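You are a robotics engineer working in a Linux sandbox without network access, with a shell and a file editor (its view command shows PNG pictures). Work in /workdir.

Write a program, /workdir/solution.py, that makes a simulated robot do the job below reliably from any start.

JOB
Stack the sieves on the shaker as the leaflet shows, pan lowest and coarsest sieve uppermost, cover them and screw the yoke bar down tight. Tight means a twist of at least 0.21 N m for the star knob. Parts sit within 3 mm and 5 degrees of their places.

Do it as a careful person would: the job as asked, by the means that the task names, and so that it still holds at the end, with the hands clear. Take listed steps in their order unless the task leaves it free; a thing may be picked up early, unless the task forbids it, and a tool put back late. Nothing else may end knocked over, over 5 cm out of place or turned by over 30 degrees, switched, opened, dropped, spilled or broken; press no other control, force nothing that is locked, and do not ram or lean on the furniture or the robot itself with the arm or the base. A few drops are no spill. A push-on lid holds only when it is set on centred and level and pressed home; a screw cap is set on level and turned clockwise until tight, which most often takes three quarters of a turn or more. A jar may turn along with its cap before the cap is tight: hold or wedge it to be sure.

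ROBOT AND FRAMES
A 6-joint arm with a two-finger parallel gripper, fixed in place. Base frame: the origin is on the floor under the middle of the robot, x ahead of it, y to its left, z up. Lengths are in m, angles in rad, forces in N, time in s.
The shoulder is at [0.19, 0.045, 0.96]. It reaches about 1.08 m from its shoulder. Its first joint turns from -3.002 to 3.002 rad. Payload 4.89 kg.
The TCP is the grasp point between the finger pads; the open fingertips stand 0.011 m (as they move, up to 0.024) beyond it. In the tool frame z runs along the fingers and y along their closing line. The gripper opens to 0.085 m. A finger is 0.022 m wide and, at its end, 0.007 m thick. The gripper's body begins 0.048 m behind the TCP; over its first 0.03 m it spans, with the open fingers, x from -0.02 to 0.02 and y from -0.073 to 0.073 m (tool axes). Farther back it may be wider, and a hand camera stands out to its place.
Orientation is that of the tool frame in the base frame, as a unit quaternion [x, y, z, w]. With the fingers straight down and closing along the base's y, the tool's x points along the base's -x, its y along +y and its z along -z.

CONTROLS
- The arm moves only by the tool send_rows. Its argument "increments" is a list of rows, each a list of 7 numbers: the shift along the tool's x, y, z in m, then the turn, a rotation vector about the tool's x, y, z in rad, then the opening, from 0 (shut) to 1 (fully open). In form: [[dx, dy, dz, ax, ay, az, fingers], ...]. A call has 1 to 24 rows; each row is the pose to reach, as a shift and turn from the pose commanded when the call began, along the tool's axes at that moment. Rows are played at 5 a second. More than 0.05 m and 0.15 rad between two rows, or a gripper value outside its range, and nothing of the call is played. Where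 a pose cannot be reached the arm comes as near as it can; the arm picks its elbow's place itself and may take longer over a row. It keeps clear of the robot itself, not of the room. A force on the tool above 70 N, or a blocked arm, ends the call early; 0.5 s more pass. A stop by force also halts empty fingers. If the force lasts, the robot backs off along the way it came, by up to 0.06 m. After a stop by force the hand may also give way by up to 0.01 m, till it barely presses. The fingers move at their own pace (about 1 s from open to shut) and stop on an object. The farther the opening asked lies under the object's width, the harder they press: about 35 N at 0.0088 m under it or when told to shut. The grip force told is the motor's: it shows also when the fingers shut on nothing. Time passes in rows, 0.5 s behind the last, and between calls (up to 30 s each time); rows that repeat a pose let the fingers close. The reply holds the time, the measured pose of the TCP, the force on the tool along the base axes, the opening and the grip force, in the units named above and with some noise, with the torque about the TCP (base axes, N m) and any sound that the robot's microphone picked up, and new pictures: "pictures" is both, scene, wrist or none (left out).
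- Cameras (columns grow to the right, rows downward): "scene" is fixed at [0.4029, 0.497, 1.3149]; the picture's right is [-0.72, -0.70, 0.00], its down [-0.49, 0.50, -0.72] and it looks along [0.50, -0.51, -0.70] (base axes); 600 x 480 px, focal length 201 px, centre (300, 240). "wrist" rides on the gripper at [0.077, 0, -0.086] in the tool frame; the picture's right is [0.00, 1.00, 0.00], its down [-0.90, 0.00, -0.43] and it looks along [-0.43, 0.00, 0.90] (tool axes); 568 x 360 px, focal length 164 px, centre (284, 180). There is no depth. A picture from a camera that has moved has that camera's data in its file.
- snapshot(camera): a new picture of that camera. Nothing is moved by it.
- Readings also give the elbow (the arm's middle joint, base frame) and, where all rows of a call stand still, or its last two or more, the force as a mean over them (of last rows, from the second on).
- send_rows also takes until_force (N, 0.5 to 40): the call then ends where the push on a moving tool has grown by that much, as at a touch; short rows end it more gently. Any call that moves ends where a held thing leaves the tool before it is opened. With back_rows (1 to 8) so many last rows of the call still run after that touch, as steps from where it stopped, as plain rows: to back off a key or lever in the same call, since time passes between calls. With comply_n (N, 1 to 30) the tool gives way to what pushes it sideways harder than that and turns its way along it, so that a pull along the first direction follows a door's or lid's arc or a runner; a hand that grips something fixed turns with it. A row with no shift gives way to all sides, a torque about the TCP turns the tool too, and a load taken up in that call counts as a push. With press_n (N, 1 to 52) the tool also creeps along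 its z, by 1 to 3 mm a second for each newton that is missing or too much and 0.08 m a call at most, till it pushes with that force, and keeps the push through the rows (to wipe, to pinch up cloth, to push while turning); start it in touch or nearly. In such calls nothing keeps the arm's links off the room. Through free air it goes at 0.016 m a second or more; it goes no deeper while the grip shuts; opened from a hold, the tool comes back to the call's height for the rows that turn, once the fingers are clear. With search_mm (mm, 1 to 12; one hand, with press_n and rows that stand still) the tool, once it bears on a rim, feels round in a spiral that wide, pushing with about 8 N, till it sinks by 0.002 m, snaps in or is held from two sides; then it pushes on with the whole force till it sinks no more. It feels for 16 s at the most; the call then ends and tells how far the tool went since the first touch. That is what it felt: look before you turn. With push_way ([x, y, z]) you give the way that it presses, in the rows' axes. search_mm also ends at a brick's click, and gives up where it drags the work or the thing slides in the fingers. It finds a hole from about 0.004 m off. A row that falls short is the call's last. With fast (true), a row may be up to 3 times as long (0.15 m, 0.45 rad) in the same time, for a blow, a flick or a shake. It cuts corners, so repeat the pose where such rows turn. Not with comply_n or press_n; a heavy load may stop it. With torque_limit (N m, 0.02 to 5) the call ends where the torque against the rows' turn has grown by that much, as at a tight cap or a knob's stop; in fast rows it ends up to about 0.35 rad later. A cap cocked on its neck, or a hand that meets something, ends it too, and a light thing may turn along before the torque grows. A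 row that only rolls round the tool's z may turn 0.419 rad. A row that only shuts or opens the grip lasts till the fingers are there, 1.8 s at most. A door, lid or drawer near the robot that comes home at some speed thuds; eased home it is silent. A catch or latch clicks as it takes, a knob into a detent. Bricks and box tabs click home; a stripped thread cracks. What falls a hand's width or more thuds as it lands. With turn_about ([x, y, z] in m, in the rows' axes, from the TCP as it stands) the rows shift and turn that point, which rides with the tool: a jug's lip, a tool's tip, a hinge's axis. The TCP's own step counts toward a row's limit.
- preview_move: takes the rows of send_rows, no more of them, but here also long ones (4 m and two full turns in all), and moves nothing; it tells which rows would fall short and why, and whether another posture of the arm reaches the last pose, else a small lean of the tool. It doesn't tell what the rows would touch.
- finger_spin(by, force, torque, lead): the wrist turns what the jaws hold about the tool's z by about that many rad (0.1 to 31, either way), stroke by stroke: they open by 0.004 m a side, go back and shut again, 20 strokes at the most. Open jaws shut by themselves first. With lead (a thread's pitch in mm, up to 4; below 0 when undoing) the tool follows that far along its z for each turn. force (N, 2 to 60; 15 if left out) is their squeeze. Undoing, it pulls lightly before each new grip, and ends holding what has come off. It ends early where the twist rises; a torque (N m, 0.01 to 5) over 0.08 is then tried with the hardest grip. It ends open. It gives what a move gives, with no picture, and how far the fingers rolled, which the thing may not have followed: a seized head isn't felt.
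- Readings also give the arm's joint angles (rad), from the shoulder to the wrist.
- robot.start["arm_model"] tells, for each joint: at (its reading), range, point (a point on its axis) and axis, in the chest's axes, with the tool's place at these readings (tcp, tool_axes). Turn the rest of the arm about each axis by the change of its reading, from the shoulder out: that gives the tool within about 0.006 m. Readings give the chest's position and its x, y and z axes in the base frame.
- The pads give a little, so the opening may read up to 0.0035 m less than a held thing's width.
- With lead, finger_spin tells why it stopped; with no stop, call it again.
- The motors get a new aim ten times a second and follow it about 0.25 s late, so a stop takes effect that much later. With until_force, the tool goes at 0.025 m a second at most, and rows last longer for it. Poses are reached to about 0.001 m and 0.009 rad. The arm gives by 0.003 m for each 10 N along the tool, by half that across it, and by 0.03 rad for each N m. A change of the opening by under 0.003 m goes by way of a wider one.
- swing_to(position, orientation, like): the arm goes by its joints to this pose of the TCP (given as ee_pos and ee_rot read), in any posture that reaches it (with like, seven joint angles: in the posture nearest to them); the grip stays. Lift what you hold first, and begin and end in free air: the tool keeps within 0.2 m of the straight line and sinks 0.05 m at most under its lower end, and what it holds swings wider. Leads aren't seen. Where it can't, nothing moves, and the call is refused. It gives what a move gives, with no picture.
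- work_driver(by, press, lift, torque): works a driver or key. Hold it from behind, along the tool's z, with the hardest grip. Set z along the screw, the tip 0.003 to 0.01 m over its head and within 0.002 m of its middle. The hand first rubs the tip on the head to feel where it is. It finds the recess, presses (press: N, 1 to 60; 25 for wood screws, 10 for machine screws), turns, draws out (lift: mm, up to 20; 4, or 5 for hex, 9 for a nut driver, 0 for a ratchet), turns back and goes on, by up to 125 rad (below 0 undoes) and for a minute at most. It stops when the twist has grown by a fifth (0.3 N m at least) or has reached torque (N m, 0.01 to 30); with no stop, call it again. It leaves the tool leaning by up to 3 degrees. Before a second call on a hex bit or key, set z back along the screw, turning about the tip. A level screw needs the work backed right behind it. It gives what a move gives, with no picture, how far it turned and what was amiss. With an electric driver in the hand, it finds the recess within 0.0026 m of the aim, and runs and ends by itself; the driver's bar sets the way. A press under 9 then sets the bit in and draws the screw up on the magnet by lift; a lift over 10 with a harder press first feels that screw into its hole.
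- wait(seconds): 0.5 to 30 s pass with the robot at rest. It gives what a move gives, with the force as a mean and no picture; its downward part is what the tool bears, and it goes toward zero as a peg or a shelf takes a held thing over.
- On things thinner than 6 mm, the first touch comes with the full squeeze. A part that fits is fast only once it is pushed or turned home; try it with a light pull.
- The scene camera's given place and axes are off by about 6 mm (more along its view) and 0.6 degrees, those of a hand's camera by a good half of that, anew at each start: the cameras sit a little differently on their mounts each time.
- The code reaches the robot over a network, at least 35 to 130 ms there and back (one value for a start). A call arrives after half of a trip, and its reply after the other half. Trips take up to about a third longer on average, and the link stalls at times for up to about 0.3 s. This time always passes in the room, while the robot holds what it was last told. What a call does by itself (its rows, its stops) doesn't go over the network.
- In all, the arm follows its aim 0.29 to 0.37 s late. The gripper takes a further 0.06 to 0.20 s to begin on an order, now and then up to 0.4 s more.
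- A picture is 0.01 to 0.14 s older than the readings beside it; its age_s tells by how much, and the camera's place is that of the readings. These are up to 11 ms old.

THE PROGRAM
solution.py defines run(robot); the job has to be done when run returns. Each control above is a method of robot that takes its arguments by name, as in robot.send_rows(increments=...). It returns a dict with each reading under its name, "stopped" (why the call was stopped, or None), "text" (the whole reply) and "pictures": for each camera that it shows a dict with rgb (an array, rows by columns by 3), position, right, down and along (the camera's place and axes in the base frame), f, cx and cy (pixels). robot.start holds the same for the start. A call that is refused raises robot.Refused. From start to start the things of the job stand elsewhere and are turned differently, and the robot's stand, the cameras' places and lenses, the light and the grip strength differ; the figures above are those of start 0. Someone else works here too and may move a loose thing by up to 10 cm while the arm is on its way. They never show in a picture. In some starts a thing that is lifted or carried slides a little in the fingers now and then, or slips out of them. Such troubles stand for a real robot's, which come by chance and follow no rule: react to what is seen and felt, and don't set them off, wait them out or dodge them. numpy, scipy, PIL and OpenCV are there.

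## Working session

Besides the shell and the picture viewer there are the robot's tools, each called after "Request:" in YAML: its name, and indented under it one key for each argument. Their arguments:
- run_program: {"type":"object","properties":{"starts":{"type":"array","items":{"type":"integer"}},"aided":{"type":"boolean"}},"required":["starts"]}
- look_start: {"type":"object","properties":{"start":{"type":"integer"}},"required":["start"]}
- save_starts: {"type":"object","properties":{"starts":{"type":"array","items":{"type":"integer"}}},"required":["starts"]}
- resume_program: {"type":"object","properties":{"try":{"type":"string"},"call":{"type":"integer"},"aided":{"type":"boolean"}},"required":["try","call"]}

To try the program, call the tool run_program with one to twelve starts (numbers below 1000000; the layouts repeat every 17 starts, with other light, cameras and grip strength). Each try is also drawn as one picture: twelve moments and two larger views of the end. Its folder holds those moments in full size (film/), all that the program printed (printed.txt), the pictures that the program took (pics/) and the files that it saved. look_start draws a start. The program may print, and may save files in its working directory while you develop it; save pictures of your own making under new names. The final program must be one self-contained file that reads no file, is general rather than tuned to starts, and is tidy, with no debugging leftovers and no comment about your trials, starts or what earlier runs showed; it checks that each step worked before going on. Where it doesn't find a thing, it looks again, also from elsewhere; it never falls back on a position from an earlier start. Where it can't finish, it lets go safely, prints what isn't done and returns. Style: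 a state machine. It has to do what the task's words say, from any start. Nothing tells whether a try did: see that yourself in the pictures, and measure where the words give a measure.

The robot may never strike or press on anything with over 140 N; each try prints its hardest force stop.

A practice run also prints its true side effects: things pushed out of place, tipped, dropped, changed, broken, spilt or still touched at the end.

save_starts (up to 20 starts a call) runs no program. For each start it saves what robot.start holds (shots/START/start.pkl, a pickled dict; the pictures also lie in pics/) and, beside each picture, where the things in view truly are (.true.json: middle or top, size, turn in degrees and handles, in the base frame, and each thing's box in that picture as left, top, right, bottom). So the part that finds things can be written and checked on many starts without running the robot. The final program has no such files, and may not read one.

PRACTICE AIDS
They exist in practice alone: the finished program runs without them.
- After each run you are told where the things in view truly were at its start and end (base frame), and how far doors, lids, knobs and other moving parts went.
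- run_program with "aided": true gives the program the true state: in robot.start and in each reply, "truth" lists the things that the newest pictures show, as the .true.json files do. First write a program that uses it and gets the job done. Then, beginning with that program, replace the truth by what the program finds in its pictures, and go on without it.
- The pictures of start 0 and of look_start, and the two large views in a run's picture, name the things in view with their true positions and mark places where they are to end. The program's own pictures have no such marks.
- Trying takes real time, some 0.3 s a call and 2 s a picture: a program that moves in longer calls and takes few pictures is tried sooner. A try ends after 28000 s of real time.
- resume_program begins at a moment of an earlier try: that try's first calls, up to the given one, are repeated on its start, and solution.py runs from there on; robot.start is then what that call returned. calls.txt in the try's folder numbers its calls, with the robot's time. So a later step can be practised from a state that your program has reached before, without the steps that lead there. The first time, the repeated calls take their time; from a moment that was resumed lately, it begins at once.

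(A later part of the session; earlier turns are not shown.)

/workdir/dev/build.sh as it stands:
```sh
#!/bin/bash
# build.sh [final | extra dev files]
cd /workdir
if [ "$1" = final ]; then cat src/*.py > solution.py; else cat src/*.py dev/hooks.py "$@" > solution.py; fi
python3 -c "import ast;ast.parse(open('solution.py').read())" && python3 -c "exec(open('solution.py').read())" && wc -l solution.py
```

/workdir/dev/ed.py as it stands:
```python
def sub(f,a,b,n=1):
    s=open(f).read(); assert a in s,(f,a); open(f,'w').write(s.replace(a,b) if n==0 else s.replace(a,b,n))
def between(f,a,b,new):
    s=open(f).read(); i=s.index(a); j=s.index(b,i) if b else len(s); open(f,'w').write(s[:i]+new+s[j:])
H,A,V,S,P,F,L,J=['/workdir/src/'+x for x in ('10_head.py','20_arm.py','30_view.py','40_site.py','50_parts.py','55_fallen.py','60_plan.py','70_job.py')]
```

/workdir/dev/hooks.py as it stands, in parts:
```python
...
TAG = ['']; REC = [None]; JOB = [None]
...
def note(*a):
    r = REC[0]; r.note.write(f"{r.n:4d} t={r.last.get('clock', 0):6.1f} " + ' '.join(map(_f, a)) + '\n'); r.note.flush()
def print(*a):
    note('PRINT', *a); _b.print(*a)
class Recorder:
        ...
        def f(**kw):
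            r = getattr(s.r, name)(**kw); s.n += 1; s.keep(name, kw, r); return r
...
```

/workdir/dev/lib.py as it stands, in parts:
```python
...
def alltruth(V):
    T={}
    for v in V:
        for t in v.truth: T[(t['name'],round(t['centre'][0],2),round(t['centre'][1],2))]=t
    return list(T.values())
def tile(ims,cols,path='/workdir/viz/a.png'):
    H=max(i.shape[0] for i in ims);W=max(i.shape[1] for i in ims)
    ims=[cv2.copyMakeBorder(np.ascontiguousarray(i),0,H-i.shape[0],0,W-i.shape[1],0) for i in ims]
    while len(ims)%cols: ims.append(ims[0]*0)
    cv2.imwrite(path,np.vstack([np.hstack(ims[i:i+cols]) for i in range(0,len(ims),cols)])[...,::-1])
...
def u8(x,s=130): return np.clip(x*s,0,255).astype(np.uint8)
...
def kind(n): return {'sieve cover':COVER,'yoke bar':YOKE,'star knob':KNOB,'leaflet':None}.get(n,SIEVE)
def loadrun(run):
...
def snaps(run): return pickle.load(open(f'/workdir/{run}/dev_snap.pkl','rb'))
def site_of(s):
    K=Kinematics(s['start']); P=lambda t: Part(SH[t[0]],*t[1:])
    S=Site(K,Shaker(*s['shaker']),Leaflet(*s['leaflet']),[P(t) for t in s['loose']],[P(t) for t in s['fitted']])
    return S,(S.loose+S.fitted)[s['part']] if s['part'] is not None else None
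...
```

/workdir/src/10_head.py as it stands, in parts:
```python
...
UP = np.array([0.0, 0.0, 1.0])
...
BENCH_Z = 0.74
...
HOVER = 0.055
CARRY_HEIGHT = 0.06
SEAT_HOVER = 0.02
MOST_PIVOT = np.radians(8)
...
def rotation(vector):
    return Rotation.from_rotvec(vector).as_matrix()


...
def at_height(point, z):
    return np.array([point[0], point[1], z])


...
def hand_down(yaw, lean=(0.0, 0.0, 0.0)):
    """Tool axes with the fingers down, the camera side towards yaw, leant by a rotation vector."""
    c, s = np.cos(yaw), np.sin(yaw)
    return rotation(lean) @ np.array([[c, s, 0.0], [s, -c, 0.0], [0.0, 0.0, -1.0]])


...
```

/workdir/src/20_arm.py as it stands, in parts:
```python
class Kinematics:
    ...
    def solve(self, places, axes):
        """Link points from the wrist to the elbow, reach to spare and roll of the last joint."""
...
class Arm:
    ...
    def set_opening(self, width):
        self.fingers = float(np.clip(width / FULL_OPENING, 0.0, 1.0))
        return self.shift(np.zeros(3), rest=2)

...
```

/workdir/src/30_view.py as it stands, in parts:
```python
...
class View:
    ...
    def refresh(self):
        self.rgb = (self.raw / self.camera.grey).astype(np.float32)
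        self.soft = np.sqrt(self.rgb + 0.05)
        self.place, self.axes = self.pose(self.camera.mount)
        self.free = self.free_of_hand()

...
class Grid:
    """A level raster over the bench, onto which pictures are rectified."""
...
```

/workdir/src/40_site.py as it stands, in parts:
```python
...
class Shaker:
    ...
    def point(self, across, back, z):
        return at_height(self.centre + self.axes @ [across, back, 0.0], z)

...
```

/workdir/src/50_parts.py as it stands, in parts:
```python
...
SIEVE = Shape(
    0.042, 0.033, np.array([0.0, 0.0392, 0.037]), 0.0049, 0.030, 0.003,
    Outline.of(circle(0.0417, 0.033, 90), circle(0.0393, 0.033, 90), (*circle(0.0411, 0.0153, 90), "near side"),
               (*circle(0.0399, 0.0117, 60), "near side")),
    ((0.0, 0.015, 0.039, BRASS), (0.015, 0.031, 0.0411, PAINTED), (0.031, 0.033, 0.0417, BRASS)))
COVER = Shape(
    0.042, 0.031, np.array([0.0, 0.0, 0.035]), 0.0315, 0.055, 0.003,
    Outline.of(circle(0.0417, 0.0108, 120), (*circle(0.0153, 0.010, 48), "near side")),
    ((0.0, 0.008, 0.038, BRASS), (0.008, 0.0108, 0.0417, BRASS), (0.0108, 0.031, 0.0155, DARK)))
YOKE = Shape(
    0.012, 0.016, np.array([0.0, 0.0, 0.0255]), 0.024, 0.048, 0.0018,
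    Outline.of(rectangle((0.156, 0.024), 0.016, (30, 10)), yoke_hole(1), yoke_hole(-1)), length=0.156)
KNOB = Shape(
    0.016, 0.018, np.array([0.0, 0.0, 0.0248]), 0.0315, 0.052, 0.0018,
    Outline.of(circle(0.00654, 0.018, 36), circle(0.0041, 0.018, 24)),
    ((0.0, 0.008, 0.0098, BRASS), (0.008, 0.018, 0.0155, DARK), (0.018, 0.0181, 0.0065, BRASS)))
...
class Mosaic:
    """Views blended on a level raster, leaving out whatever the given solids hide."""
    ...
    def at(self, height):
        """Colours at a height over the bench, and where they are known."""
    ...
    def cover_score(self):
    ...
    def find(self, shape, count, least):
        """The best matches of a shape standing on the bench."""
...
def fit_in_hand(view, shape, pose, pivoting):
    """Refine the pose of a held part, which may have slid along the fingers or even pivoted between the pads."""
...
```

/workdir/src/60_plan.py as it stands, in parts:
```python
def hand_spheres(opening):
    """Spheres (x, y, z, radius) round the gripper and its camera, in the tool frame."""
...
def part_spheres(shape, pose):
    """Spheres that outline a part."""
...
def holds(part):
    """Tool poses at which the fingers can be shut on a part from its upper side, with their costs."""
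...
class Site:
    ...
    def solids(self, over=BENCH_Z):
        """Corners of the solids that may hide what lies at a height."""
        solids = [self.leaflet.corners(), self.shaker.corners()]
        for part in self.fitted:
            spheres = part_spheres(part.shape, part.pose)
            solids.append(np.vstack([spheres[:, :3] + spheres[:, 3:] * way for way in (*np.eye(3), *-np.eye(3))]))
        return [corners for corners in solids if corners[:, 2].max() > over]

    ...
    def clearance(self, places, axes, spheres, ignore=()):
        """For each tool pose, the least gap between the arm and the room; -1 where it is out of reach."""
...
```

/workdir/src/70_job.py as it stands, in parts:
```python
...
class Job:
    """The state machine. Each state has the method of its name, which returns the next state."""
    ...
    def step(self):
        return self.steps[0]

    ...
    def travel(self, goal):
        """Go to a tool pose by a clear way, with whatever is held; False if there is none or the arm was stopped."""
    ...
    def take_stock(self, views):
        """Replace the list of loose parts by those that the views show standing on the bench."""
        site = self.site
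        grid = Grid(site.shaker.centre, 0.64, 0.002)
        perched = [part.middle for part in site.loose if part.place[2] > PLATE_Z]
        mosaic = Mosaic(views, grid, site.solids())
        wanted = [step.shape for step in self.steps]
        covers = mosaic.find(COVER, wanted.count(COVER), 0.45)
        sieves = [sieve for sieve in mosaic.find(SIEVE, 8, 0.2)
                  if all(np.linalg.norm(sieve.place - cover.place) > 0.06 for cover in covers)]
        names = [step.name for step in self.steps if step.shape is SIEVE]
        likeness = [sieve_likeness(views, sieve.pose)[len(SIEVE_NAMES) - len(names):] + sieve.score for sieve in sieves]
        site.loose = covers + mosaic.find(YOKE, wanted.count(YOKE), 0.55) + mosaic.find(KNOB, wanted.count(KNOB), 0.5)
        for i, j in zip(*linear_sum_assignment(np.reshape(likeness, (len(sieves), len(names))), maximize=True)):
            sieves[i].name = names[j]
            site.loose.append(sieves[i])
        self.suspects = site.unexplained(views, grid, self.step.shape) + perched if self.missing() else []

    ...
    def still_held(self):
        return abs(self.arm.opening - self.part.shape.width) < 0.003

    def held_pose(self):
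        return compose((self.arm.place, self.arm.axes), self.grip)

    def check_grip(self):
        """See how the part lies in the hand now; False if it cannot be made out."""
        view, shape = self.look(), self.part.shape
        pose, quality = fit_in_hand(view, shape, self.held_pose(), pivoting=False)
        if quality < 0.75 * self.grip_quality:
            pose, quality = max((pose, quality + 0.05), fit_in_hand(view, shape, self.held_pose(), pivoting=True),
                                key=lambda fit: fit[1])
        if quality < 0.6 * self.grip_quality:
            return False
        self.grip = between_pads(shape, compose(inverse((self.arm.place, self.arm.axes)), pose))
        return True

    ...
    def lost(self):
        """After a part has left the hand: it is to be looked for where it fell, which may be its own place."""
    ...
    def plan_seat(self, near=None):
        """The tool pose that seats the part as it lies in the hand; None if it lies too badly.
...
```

```bash
cd /workdir && cat > /tmp/e.py <<'E'
exec(open('/workdir/dev/ed.py').read())
sub(J,'''max((pose, quality + 0.05), fit_in_hand(view, shape, self.held_pose(), pivoting=True),
                                key=lambda fit: fit[1])''','''max((pose, quality), fit_in_hand(view, shape, self.held_pose(), pivoting=True),
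                                key=lambda fit: fit[1])''')
E
python3 /tmp/e.py; dev/build.sh
```

```text
1990 solution.py
```

Request:
run_program:
  starts: [44,45,46,47,48,49,50,51,52,53,54,55]
  aided: true

```text
start 44: the program ran to its end; ended at 1082 s after 340 calls; force stops 0; side effects: none; picture: runs/027_start44/film.png
truly, at the start (base frame, m): catch pan middle [1.045, -0.116, 0.757], turned -109.0 degrees; dust sieve middle [0.675, 0.534, 0.757], turned -56.0 degrees; sand sieve middle [0.585, 0.064, 0.757], turned 9.0 degrees; grit sieve middle [0.457, 0.409, 0.757], turned -139.0 degrees; gravel sieve middle [0.768, -0.031, 0.757], turned 70.0 degrees; sieve cover middle [0.503, 0.259, 0.755], turned 91.0 degrees; yoke bar middle [0.943, 0.062, 0.748], turned 147.0 degrees; star knob middle [0.712, 0.368, 0.749], turned -21.0 degrees; star knob middle [0.537, 0.492, 0.749], turned 18.0 degrees
truly, at the end (base frame, m): catch pan middle [0.741, 0.175, 0.81], turned 22.0 degrees; dust sieve middle [0.741, 0.174, 0.835], turned 37.0 degrees; sand sieve middle [0.741, 0.174, 0.86], turned 130.0 degrees; grit sieve middle [0.741, 0.175, 0.885], turned 124.0 degrees; gravel sieve middle [0.741, 0.175, 0.91], turned 70.0 degrees; sieve cover middle [0.741, 0.174, 0.934], turned 52.0 degrees; yoke bar middle [0.741, 0.175, 0.958], turned 135.0 degrees; star knob middle [0.785, 0.132, 0.975], turned -19.0 degrees; star knob middle [0.697, 0.219, 0.975], turned -24.0 degrees; leaflet middle [0.939, 0.371, 0.873], turned -53.0 degrees
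pan: it is not where it was
pan: the hand leans too much to fit it
cover: not seen
star knob: the hand leans too much to fit it

start 45: the program ran to its end; ended at 863 s after 239 calls; force stops 0; side effects: none; picture: runs/027_start45/film.png
truly, at the start (base frame, m): catch pan middle [0.896, -0.215, 0.757], turned 89.0 degrees; dust sieve middle [0.586, 0.403, 0.757], turned 17.0 degrees; sand sieve middle [0.891, 0.147, 0.757], turned 24.0 degrees; grit sieve middle [0.371, 0.403, 0.757], turned -130.0 degrees; gravel sieve middle [0.59, 0.015, 0.757], turned -147.0 degrees; sieve cover middle [0.478, 0.297, 0.755], turned -120.0 degrees; yoke bar middle [0.866, -0.071, 0.748], turned -155.0 degrees; star knob middle [0.79, 0.291, 0.749], turned -160.0 degrees; star knob middle [0.487, 0.533, 0.749], turned -166.0 degrees
truly, at the end (base frame, m): catch pan middle [0.671, 0.175, 0.81], turned -131.0 degrees; dust sieve middle [0.671, 0.175, 0.835], turned 107.0 degrees; sand sieve middle [0.671, 0.175, 0.86], turned 145.0 degrees; grit sieve middle [0.671, 0.175, 0.885], turned 131.0 degrees; gravel sieve middle [0.672, 0.176, 0.91], turned 168.0 degrees; sieve cover middle [0.671, 0.176, 0.934], turned -160.0 degrees; yoke bar middle [0.67, 0.176, 0.958], turned 135.0 degrees; star knob middle [0.714, 0.132, 0.975], turned -159.0 degrees; star knob middle [0.626, 0.219, 0.975], turned 147.0 degrees; leaflet middle [0.963, 0.341, 0.873], turned -43.0 degrees
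star knob: the hand leans too much to fit it

start 46: the program ran to its end; ended at 969 s after 281 calls; force stops 0; side effects: none; picture: runs/027_start46/film.png
truly, at the start (base frame, m): catch pan middle [0.849, -0.282, 0.757], turned -156.0 degrees; dust sieve middle [0.572, -0.019, 0.757], turned -74.0 degrees; sand sieve middle [0.872, -0.046, 0.757], turned -75.0 degrees; grit sieve middle [0.435, 0.402, 0.757], turned -30.0 degrees; gravel sieve middle [0.741, -0.154, 0.757], turned 133.0 degrees; sieve cover middle [0.413, 0.2, 0.755], turned 145.0 degrees; yoke bar middle [0.944, -0.176, 0.748], turned 174.0 degrees; star knob middle [0.499, 0.325, 0.749], turned 10.0 degrees; star knob middle [0.642, 0.303, 0.749], turned -175.0 degrees
truly, at the end (base frame, m): catch pan middle [0.67, 0.105, 0.81], turned -6.0 degrees; dust sieve middle [0.67, 0.104, 0.835], turned 27.0 degrees; sand sieve middle [0.67, 0.104, 0.86], turned 60.0 degrees; grit sieve middle [0.671, 0.104, 0.885], turned -131.0 degrees; gravel sieve middle [0.67, 0.104, 0.91], turned 115.0 degrees; sieve cover middle [0.67, 0.105, 0.934], turned 115.0 degrees; yoke bar middle [0.67, 0.103, 0.958], turned 135.0 degrees; star knob middle [0.626, 0.148, 0.975], turned -30.0 degrees; star knob middle [0.714, 0.061, 0.975], turned 138.0 degrees; leaflet middle [0.965, 0.264, 0.873], turned -40.0 degrees
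cover: not seen
star knob: the hand leans too much to fit it

start 47: the program ran to its end; ended at 883 s after 229 calls; force stops 0; side effects: none; picture: runs/027_start47/film.png
truly, at the start (base frame, m): catch pan middle [0.76, -0.105, 0.757], turned 115.0 degrees; dust sieve middle [0.399, 0.374, 0.757], turned -161.0 degrees; sand sieve middle [0.624, -0.038, 0.757], turned 98.0 degrees; grit sieve middle [0.472, 0.535, 0.757], turned -35.0 degrees; gravel sieve middle [0.484, 0.007, 0.757], turned 165.0 degrees; sieve cover middle [0.266, 0.315, 0.755], turned 112.0 degrees; yoke bar middle [0.825, 0.043, 0.748], turned -32.0 degrees; star knob middle [0.27, 0.519, 0.749], turned 141.0 degrees; star knob middle [0.312, 0.468, 0.749], turned 125.0 degrees
truly, at the end (base frame, m): catch pan middle [0.529, 0.176, 0.81], turned -110.0 degrees; dust sieve middle [0.529, 0.176, 0.835], turned -77.0 degrees; sand sieve middle [0.529, 0.175, 0.86], turned -127.0 degrees; grit sieve middle [0.529, 0.175, 0.885], turned -134.0 degrees; gravel sieve middle [0.529, 0.175, 0.91], turned 90.0 degrees; sieve cover middle [0.529, 0.175, 0.934], turned 52.0 degrees; yoke bar middle [0.528, 0.175, 0.958], turned -45.0 degrees; star knob middle [0.485, 0.219, 0.975], turned 85.0 degrees; star knob middle [0.573, 0.132, 0.975], turned -6.0 degrees; leaflet middle [0.779, 0.408, 0.873], turned -54.0 degrees

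start 48: the program ran to its end; ended at 949 s after 271 calls; force stops 0; side effects: none; picture: runs/027_start48/film.png
truly, at the start (base frame, m): catch pan middle [0.773, -0.239, 0.757], turned -147.0 degrees; dust sieve middle [0.29, 0.252, 0.757], turned 3.0 degrees; sand sieve middle [0.821, 0.024, 0.757], turned 140.0 degrees; grit sieve middle [0.492, -0.006, 0.757], turned -149.0 degrees; gravel sieve middle [0.976, -0.24, 0.757], turned -99.0 degrees; sieve cover middle [0.618, -0.128, 0.755], turned 17.0 degrees; yoke bar middle [0.893, -0.112, 0.748], turned -144.0 degrees; star knob middle [0.534, 0.213, 0.749], turned 96.0 degrees; star knob middle [0.401, 0.297, 0.749], turned 123.0 degrees
truly, at the end (base frame, m): catch pan middle [0.635, 0.069, 0.81], turned 5.0 degrees; dust sieve middle [0.635, 0.068, 0.835], turned -180.0 degrees; sand sieve middle [0.635, 0.069, 0.86], turned -20.0 degrees; grit sieve middle [0.635, 0.068, 0.885], turned 131.0 degrees; gravel sieve middle [0.635, 0.069, 0.91], turned 151.0 degrees; sieve cover middle [0.634, 0.068, 0.934], turned 57.0 degrees; yoke bar middle [0.635, 0.069, 0.958], turned 135.0 degrees; star knob middle [0.679, 0.025, 0.975], turned 77.0 degrees; star knob middle [0.591, 0.113, 0.975], turned 79.0 degrees; leaflet middle [0.824, 0.329, 0.873], turned -50.0 degrees
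dust sieve: it slipped out of the fingers
dust sieve: there is no room to take hold of it

start 49: the program ran to its end; ended at 1002 s after 301 calls; force stops 0; side effects: none; picture: runs/027_start49/film.png
truly, at the start (base frame, m): catch pan middle [0.808, 0.075, 0.757], turned 65.0 degrees; dust sieve middle [0.412, 0.308, 0.757], turned -147.0 degrees; sand sieve middle [0.493, 0.042, 0.757], turned 82.0 degrees; grit sieve middle [0.486, 0.544, 0.757], turned -173.0 degrees; gravel sieve middle [0.665, -0.078, 0.757], turned -138.0 degrees; sieve cover middle [0.346, 0.143, 0.755], turned -12.0 degrees; yoke bar middle [0.864, -0.032, 0.748], turned -117.0 degrees; star knob middle [0.4, 0.425, 0.749], turned 174.0 degrees; star knob middle [0.652, 0.333, 0.749], turned -77.0 degrees
truly, at the end (base frame, m): catch pan middle [0.599, 0.175, 0.81], turned -140.0 degrees; dust sieve middle [0.598, 0.175, 0.835], turned -50.0 degrees; sand sieve middle [0.598, 0.175, 0.86], turned -156.0 degrees; grit sieve middle [0.599, 0.176, 0.885], turned 86.0 degrees; gravel sieve middle [0.599, 0.176, 0.91], turned -163.0 degrees; sieve cover middle [0.599, 0.176, 0.934], turned -31.0 degrees; yoke bar middle [0.599, 0.176, 0.958], turned 135.0 degrees; star knob middle [0.556, 0.219, 0.975], turned 108.0 degrees; star knob middle [0.643, 0.132, 0.975], turned -60.0 degrees; leaflet middle [0.863, 0.368, 0.873], turned -36.0 degrees
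cover: it slipped out of the fingers
yoke bar: it slipped out of the fingers
yoke bar: it is not where it was
yoke bar: it slipped out of the fingers
star knob: the hand leans too much to fit it

start 50: the program ran to its end; ended at 871 s after 238 calls; force stops 0; side effects: none; picture: runs/027_start50/film.png
truly, at the start (base frame, m): catch pan middle [0.393, -0.583, 0.757], turned 178.0 degrees; dust sieve middle [0.535, -0.072, 0.757], turned -90.0 degrees; sand sieve middle [0.661, -0.493, 0.757], turned 29.0 degrees; grit sieve middle [0.425, 0.12, 0.757], turned -114.0 degrees; gravel sieve middle [0.367, -0.417, 0.757], turned -22.0 degrees; sieve cover middle [0.389, -0.234, 0.755], turned 131.0 degrees; yoke bar middle [0.506, -0.595, 0.748], turned -70.0 degrees; star knob middle [0.686, 0.014, 0.749], turned -122.0 degrees; star knob middle [0.692, -0.275, 0.749], turned 81.0 degrees
truly, at the end (base frame, m): catch pan middle [0.548, -0.3, 0.81], turned -69.0 degrees; dust sieve middle [0.548, -0.301, 0.835], turned 7.0 degrees; sand sieve middle [0.547, -0.3, 0.86], turned 160.0 degrees; grit sieve middle [0.547, -0.3, 0.885], turned 137.0 degrees; gravel sieve middle [0.547, -0.3, 0.91], turned -55.0 degrees; sieve cover middle [0.547, -0.3, 0.934], turned 120.0 degrees; yoke bar middle [0.547, -0.3, 0.958], turned -90.0 degrees; star knob middle [0.548, -0.238, 0.975], turned -176.0 degrees; star knob middle [0.548, -0.362, 0.975], turned 136.0 degrees; leaflet middle [0.867, -0.399, 0.873], turned -89.0 degrees
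star knob: the hand leans too much to fit it

start 51: the program ran to its end; ended at 896 s after 250 calls; force stops 0; side effects: none; picture: runs/027_start51/film.png
truly, at the start (base frame, m): catch pan middle [1.007, -0.261, 0.757], turned -133.0 degrees; dust sieve middle [0.507, 0.256, 0.757], turned -138.0 degrees; sand sieve middle [0.621, -0.176, 0.757], turned -120.0 degrees; grit sieve middle [0.572, 0.361, 0.757], turned -166.0 degrees; gravel sieve middle [0.869, -0.379, 0.757], turned -61.0 degrees; sieve cover middle [0.539, -0.06, 0.755], turned -42.0 degrees; yoke bar middle [0.796, -0.15, 0.748], turned 73.0 degrees; star knob middle [0.471, 0.165, 0.749], turned -11.0 degrees; star knob middle [0.357, 0.161, 0.749], turned 127.0 degrees; leaflet middle [0.887, 0.128, 0.873], turned -45.0 degrees
truly, at the end (base frame, m): catch pan middle [0.67, 0.034, 0.81], turned 8.0 degrees; dust sieve middle [0.67, 0.034, 0.835], turned -34.0 degrees; sand sieve middle [0.67, 0.033, 0.86], turned 11.0 degrees; grit sieve middle [0.67, 0.033, 0.885], turned 104.0 degrees; gravel sieve middle [0.67, 0.033, 0.91], turned -103.0 degrees; sieve cover middle [0.67, 0.033, 0.934], turned -52.0 degrees; yoke bar middle [0.67, 0.033, 0.958], turned 135.0 degrees; star knob middle [0.714, -0.01, 0.975], turned -53.0 degrees; star knob middle [0.626, 0.078, 0.975], turned 87.0 degrees; leaflet middle [0.887, 0.128, 0.873], turned -45.0 degrees
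pan: the hand leans too much to fit it

start 52: the program ran to its end; ended at 942 s after 254 calls; force stops 0; side effects: none; picture: runs/027_start52/film.png
truly, at the start (base frame, m): catch pan middle [0.85, -0.13, 0.757], turned -96.0 degrees; dust sieve middle [0.473, 0.332, 0.757], turned -41.0 degrees; sand sieve middle [0.945, 0.035, 0.757], turned 54.0 degrees; grit sieve middle [0.304, 0.262, 0.757], turned -104.0 degrees; gravel sieve middle [0.581, 0.02, 0.757], turned -52.0 degrees; sieve cover middle [0.426, 0.204, 0.755], turned -121.0 degrees; yoke bar middle [0.744, 0.044, 0.748], turned 40.0 degrees; star knob middle [0.345, 0.357, 0.749], turned 25.0 degrees; star knob middle [0.38, 0.525, 0.749], turned -45.0 degrees
truly, at the end (base frame, m): catch pan middle [0.636, 0.211, 0.81], turned 47.0 degrees; dust sieve middle [0.636, 0.211, 0.835], turned 48.0 degrees; sand sieve middle [0.636, 0.211, 0.86], turned -86.0 degrees; grit sieve middle [0.636, 0.212, 0.885], turned 166.0 degrees; gravel sieve middle [0.635, 0.212, 0.91], turned -102.0 degrees; sieve cover middle [0.635, 0.212, 0.934], turned -150.0 degrees; yoke bar middle [0.635, 0.21, 0.958], turned -46.0 degrees; star knob middle [0.679, 0.167, 0.975], turned -25.0 degrees; star knob middle [0.591, 0.255, 0.975], turned -126.0 degrees; leaflet middle [0.736, 0.39, 0.873], turned -32.0 degrees
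sand sieve: it lies badly in the fingers
yoke bar: the hand met something

start 53: the program ran to its end; ended at 897 s after 254 calls; force stops 0; side effects: none; picture: runs/027_start53/film.png
truly, at the start (base frame, m): catch pan middle [0.743, -0.264, 0.757], turned -56.0 degrees; dust sieve middle [0.622, 0.295, 0.757], turned 105.0 degrees; sand sieve middle [0.865, -0.049, 0.757], turned 39.0 degrees; grit sieve middle [0.398, 0.374, 0.757], turned -59.0 degrees; gravel sieve middle [0.682, -0.139, 0.757], turned -133.0 degrees; sieve cover middle [0.535, -0.063, 0.755], turned 25.0 degrees; yoke bar middle [0.952, -0.156, 0.748], turned -124.0 degrees; star knob middle [0.526, 0.201, 0.749], turned 24.0 degrees; star knob middle [0.484, 0.292, 0.749], turned -5.0 degrees
truly, at the end (base frame, m): catch pan middle [0.635, 0.069, 0.81], turned 94.0 degrees; dust sieve middle [0.636, 0.069, 0.835], turned -38.0 degrees; sand sieve middle [0.635, 0.07, 0.86], turned 174.0 degrees; grit sieve middle [0.635, 0.07, 0.885], turned -159.0 degrees; gravel sieve middle [0.634, 0.069, 0.91], turned -152.0 degrees; sieve cover middle [0.634, 0.069, 0.934], turned 25.0 degrees; yoke bar middle [0.635, 0.071, 0.958], turned 135.0 degrees; star knob middle [0.679, 0.026, 0.975], turned 21.0 degrees; star knob middle [0.591, 0.113, 0.975], turned -43.0 degrees; leaflet middle [0.857, 0.311, 0.873], turned -47.0 degrees

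start 54: the program ran to its end; ended at 887 s after 251 calls; force stops 0; side effects: none; picture: runs/027_start54/film.png
truly, at the start (base frame, m): catch pan middle [0.887, -0.302, 0.757], turned 2.0 degrees; dust sieve middle [0.354, 0.224, 0.757], turned 50.0 degrees; sand sieve middle [0.772, -0.111, 0.757], turned 170.0 degrees; grit sieve middle [0.416, 0.346, 0.757], turned 110.0 degrees; gravel sieve middle [0.606, -0.042, 0.757], turned 67.0 degrees; sieve cover middle [0.471, 0.073, 0.755], turned 62.0 degrees; yoke bar middle [0.817, 0.151, 0.748], turned -51.0 degrees; star knob middle [0.591, 0.321, 0.749], turned -80.0 degrees; star knob middle [0.514, 0.381, 0.749], turned -108.0 degrees
truly, at the end (base frame, m): catch pan middle [0.671, 0.105, 0.81], turned 132.0 degrees; dust sieve middle [0.671, 0.105, 0.835], turned 150.0 degrees; sand sieve middle [0.671, 0.105, 0.86], turned -49.0 degrees; grit sieve middle [0.671, 0.105, 0.885], turned 19.0 degrees; gravel sieve middle [0.67, 0.105, 0.91], turned 3.0 degrees; sieve cover middle [0.67, 0.104, 0.934], turned 52.0 degrees; yoke bar middle [0.67, 0.106, 0.958], turned -45.0 degrees; star knob middle [0.714, 0.061, 0.975], turned -133.0 degrees; star knob middle [0.626, 0.149, 0.975], turned -159.0 degrees; leaflet middle [0.893, 0.322, 0.873], turned -43.0 degrees
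yoke bar: the hand leans too much to fit it
star knob: the hand leans too much to fit it

start 55: the program ran to its end; ended at 940 s after 307 calls; force stops 0; side effects: none; picture: runs/027_start55/film.png
truly, at the start (base frame, m): catch pan middle [1.031, -0.079, 0.757], turned -95.0 degrees; dust sieve middle [0.528, 0.287, 0.757], turned 158.0 degrees; sand sieve middle [0.547, -0.018, 0.757], turned 96.0 degrees; grit sieve middle [0.309, 0.259, 0.757], turned -156.0 degrees; gravel sieve middle [0.689, -0.085, 0.757], turned 112.0 degrees; sieve cover middle [0.421, 0.124, 0.755], turned 6.0 degrees; yoke bar middle [0.854, -0.082, 0.748], turned 47.0 degrees; star knob middle [0.422, 0.46, 0.749], turned 80.0 degrees; star knob middle [0.397, 0.398, 0.749], turned -26.0 degrees
truly, at the end (base frame, m): catch pan middle [0.636, 0.14, 0.81], turned 77.0 degrees; dust sieve middle [0.636, 0.14, 0.835], turned -99.0 degrees; sand sieve middle [0.636, 0.141, 0.86], turned -153.0 degrees; grit sieve middle [0.635, 0.141, 0.885], turned 87.0 degrees; gravel sieve middle [0.636, 0.141, 0.91], turned 93.0 degrees; sieve cover middle [0.636, 0.14, 0.934], turned -57.0 degrees; yoke bar middle [0.634, 0.14, 0.958], turned -45.0 degrees; star knob middle [0.591, 0.184, 0.975], turned 25.0 degrees; star knob middle [0.679, 0.096, 0.975], turned -94.0 degrees; leaflet middle [0.877, 0.257, 0.873], turned -54.0 degrees
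pan: it slipped out of the fingers
pan: the hand leans too much to fit it
grit sieve: the hand met something
grit sieve: it slipped out of the fingers
grit sieve: it slipped out of the fingers
cover: it slipped out of the fingers
```

```bash
cd /workdir; c() { cut -c1-${2:-175}; }; echo "--44"; grep -B7 "pan: it is not where" runs/027_start44/dev_log.txt | cut -c1-185; echo "--52"; grep -B4 "lies badly" runs/027_start52/dev_log.txt | cut -c1-175;  grep -B3 -A2 "met something" runs/027_start52/dev_log.txt runs/027_start55/dev_log.txt -h | cut -c1-175; echo "--49"; grep -B4 "not where" runs/027_start49/dev_log.txt | cut -c1-175
cat > dev/t7.py <<'E'
exec(open('/workdir/dev/lib.py').read())
ims=[]
for run in ('runs/027_start44','runs/027_start46'):
    L,V,sh,lf=loadrun(run); s=snaps(run)[0]; site,_=site_of(s); V=[v for v in V if v.tag=='survey']
    for v in V: v.camera.mount=s['mount']; v.refresh()
    T=[t for t in alltruth(V) if t['name']=='sieve cover'][0]; c=np.array(T['centre'])
    g=Grid(c,.09,.002); m=Mosaic(V,g,site.solids()); sc,_=m.cover_score(); print(run,sc.max(),(c-sh.centre)@sh.axes)
    for h in (.009,.031): ims.append(cv2.resize(u8(m.at(h)[0]),None,fx=3,fy=3))
tile(ims,4)
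E
python3 dev/t7.py
```

```text
--44
  30 t=  78.1     [] [('', [0.503, 0.257], 0.5), ('', [0.943, 0.061], 1.0), ('', [0.713, 0.367], 0.81), ('', [0.539, 0.489], 0.72), ('pan', [1.043, -0.115], 0.67), ('grit sieve', [0.459
  30 t=  78.1 == choose pan
  30 t=  78.1 == approach pan
  34 t=  86.2     fit 2 q 0.521 [1.0892 -0.0920 0.7400] moved(tool) [0.0029 0.0002 -0.0017] rot [0.0, 0.0, 0.0] truth catch pan d=[-0.0078 0.0020 -0.0005] tilt 0
  34 t=  86.2 == examine pan
  43 t= 103.3     locate from [1.1300 -0.0958 0.7565] score 0.360 middle [1.0925 -0.0922 0.7816] axis [0.3888 -0.6656 0.6371] truth catch pan d=[-0.0045 0.0018 0.0246] tilt 0
  53 t= 126.9     locate from [0.9575 0.0047 0.7565] score -0.526 middle [1.0255 0.0615 0.8245] axis [0.3753 0.2092 -0.9030] truth yoke bar d=[0.0825 -0.0005 0.0680] tilt 0
  53 t= 126.9 PRINT pan: it is not where it was
--52
  81 t= 210.1 == seat sand sieve
  82 t= 210.1     fit 2 q 0.198 [0.6350 0.2093 0.8581] moved(tool) [-0.0000 0.0010 0.0141] rot [0.0, 0.0, 0.0] truth sand sieve d=[-0.0000 0.0013 0.0046] tilt 5
  82 t= 210.1     fit 4 q 0.426 [0.6371 0.2069 0.8583] moved(tool) [0.0032 0.0003 0.0139] rot [0.0, 1.0, 0.0] truth sand sieve d=[0.0021 -0.0011 0.0048] tilt 5
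  82 t= 210.1     grip False slid [0.0, 0.0, 0.0] [-1.1, -39.3, 36.5] [0.1, 0.2] truth sand sieve d=[0.0009 0.0018 0.0187] tilt 5
  82 t= 210.1 PRINT sand sieve: it lies badly in the fingers
 167 t= 397.1     cpu 2.176
 167 t= 397.1 == grasp yoke bar
 169 t= 402.9     send_rows {'until_force': 6.0} stopped: stopped in row 9: touch sound: None [0.7457 0.0440 0.7771] 0.048 [-0.1, 0.5, -0.2] [-0.03, -0.02, 0.0] 
 170 t= 404.3 PRINT yoke bar: the hand met something
 170 t= 404.3 == approach yoke bar
 173 t= 406.6     fit 3 q 0.252 [0.7323 0.0032 0.7400] moved(tool) [0.0014 -0.0049 -0.0000] rot [0.0, 0.0, -2.1] truth yoke bar d=[-0.0927 -0.0808 0.0000] tilt 0
--
 117 t= 251.5     fit 2 q 0.898 [0.3095 0.2599 0.7400] moved(tool) [-0.0018 -0.0011 -0.0000] rot [0.0, 0.0, 0.0] truth grit sieve d=[0.0005 0.0009 -0.0005] tilt 0
 117 t= 251.5 == grasp grit sieve
 119 t= 254.8     send_rows {'until_force': 6.0} stopped: stopped in row 6: touch sound: None [0.2905 0.2935 0.7965] 0.030 [-0.7, -0.5, -0.5] [-0.01, 0.0, 0.04] 
 120 t= 255.9 PRINT grit sieve: the hand met something
 120 t= 255.9 == approach grit sieve
 123 t= 258.1     fit 2 q 0.792 [0.2784 0.3513 0.7400] moved(tool) [-0.0018 0.0023 -0.0000] rot [0.0, 0.0, 0.0] truth grit sieve d=[0.0004 0.0003 -0.0005] tilt 0
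--49
 171 t= 380.0     fit 3 q 0.280 [0.6221 0.0655 0.7400] moved(tool) [-0.0082 -0.0040 -0.0000] rot [-0.0, 0.0, 2.0] truth catch pan d=[0.0231 -0.1095 -0.0535] tilt 0
 171 t= 380.0     fit 3 q 0.117 [0.5157 0.0964 0.7400] moved(tool) [-0.0043 -0.0044 0.0000] rot [-0.0, 0.0, 0.1] truth catch pan d=[-0.0833 -0.0786 -0.0535] tilt 0
 171 t= 380.0     cpu 2.270
 171 t= 380.0 == examine yoke bar
 171 t= 380.0 PRINT yoke bar: it is not where it was
runs/027_start44 0.50738245 [-0.2281 -0.1084  0.755 ]
runs/027_start46 0.4369073 [-0.2498 -0.1138  0.755 ]
```

View /workdir/viz/a.png

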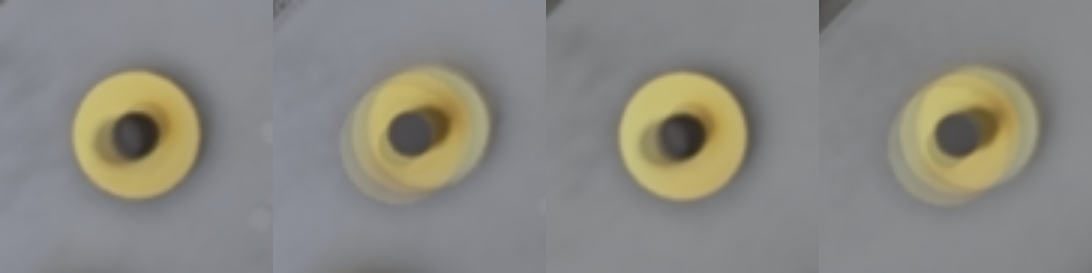

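```bash
cd /workdir && cat > dev/t7.py <<'E'
exec(open('/workdir/dev/lib.py').read())
for run in sorted(glob.glob('runs/027_*'))+sorted(glob.glob('runs/026_*'))[:5]:
    L,V,sh,lf=loadrun(run); s=snaps(run)[0]; site,_=site_of(s); V=[v for v in V if v.tag=='survey']
    for v in V: v.camera.mount=s['mount']; v.refresh()
    T={}
    for v in V:
        for t in v.truth: T[t['name'],round(t['centre'][0],1)]=t
    g=Grid(site.shaker.centre,.64,.002); m=Mosaic(V,g,site.solids()); out=[]
    for shape,n in ((COVER,1),(KNOB,2),(YOKE,1),(SIEVE,5)):
        F=m.find(shape,n+3,0.0); C=[np.array(t['centre']) for t in T.values() if kind(t['name']) is shape or (shape is SIEVE and kind(t['name']) is COVER)]
        ok=[min(np.linalg.norm((f.place-c)[:2]) for c in C)<.012 for f in F]
        out.append('%.2f/%.2f'%(min([f.score for f,o in zip(F,ok) if o][:n] or [0]),max([f.score for f,o in zip(F,ok) if not o] or [0])))
    print(run[9:],out,end='; ')
S=snaps('runs/024_start27')
s=[s for s in S if s['state']=='approach'][0]
site,part=site_of(s); p0=part.place.copy(); d=at_height(p0-site.kinematics.base,0); d/=np.linalg.norm(d)
part.place=p0+d*.08; H=list(holds(part)); pl,ax=(np.array([p[0][i] for p in H]) for i in (0,1))
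pit=np.degrees(np.arctan2(ax[:,2,0],-ax[:,2,2])).round(); links,sp,roll=site.kinematics.solve(pl,ax); sp2=site.kinematics.solve(pl+UP*HOVER,ax)[1]
print()
for p in (-30,30,40,50):
    k=np.where((pit==p)&(abs(roll)<2.88))[0]; i=k[np.argmax(sp[k])]; print(p,sp[i],sp2[i],roll[i],site.clearance(pl[i:i+1],ax[i:i+1],hand_spheres(.03),[part]),links[1][i],links[2][i])
E
python3 dev/t7.py
```

```text
start44 ['0.50/0.22', '0.72/0.36', '1.00/0.37', '0.32/0.06']; start45 ['0.57/0.21', '0.69/0.40', '1.00/0.38', '0.41/0.07']; start46 ['0.43/0.19', '0.82/0.41', '0.99/0.42', '0.37/0.06']; start47 ['0.87/0.38', '0.66/0.64', '1.00/0.32', '0.44/0.41']; start48 ['0.75/0.07', '0.71/0.38', '0.99/0.32', '0.51/0.06']; start49 ['0.83/0.36', '0.80/0.39', '1.00/0.36', '0.45/0.07']; start50 ['0.74/0.13', '0.80/0.71', '1.00/0.34', '0.50/0.05']; start51 ['0.79/0.24', '0.69/0.44', '1.00/0.33', '0.40/0.31']; start52 ['0.73/0.15', '0.67/0.37', '1.00/0.32', '0.41/0.42']; start53 ['0.77/0.22', '0.75/0.76', '1.00/0.33', '0.43/0.06']; start54 ['0.83/0.21', '0.68/0.40', '1.00/0.36', '0.52/0.06']; start55 ['0.65/0.17', '0.76/0.72', '1.00/0.35', '0.45/0.39']; start10 ['0.78/0.24', '0.66/0.35', '1.00/0.34', '0.28/0.42']; start11 ['0.69/0.24', '0.71/0.40', '1.00/0.37', '0.39/0.39']; start12 ['0.54/0.20', '0.74/0.41', '1.00/0.41', '0.47/0.06']; start13 ['0.68/0.36', '0.74/0.72', '0.99/0.33', '0.41/0.07']; start14 ['0.65/0.06', '0.74/0.40', '0.86/0.35', '0.42/0.07']; 
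-30 -0.020793802558524366 -0.021468048431856457 -0.38137852186220084 [-1.] [ 0.9041 -0.085   0.9427] [ 0.8715 -0.2077  0.9427]
30 -0.026555351865950372 -0.027277530468720945 -2.71897416392213 [-1.] [ 0.9124 -0.0525  0.9435] [ 0.8848 -0.1764  0.9435]
40 -0.006921467252760105 -0.005127209415051959 -2.747237578701262 [-1.] [ 0.8924 -0.0323  0.9055] [ 0.8671 -0.1567  0.9055]
50 0.003305934893256257 0.0080047240183162 -2.7928161960804148 [-1.] [ 0.8789 -0.0154  0.8631] [ 0.8557 -0.1402  0.8631]
```

```bash
cd /workdir && sed -i 's/mosaic.find(COVER, wanted.count(COVER), 0.45)/mosaic.find(COVER, wanted.count(COVER), 0.35)/' src/70_job.py && sed -i 's/^SEAT_HOVER = 0.02$/SEAT_HOVER = 0.024/' src/10_head.py && cat > dev/x_knob.py <<'E'
# dev only: practice tumbling drops of the knobs
import random as _random
_rng = _random.Random(_time.time()); _count = {}
_carry = Job.carry
def _carry2(self):
    key = len(self.steps); tool = self.plan_seat()
    if self.part.shape is not KNOB or _count.get(key, 0) >= 3 or tool is None: return _carry(self)
    _count[key] = _count.get(key, 0) + 1; arm = self.arm; TAG[0] = 'practice'
    spheres = np.vstack([hand_spheres(0.055), part_spheres(KNOB, self.grip)])
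    for _ in range(200):
        place = self.site.shaker.point(_rng.uniform(-0.36, -0.14), _rng.uniform(-0.11, 0.06), BENCH_Z + 0.085)
        axes = hand_down(_rng.uniform(0, 6.28)) @ rotation([0, _rng.uniform(0.9, 1.3), 0])
        if self.site.clearance(np.array([place, place + UP * .03]), np.array([axes] * 2), spheres, [self.part]).min() > 0.015: break
    if self.travel((place, axes)):
        note('PRACTICE DROP'); arm.set_opening(0.05); arm.set_opening(0.0)
    elif self.still_held(): return _carry(self)
    self.step.setbacks = 0
    return self.lost()
Job.carry = _carry2
def print(*a):
    note('PRINT', *a)
    if 'slipped' not in a[0] and 'upright yet' not in a[0] and 'leans' not in a[0]: _b.print(*a)
E
dev/build.sh dev/x_knob.py
```

```text
2012 solution.py
```

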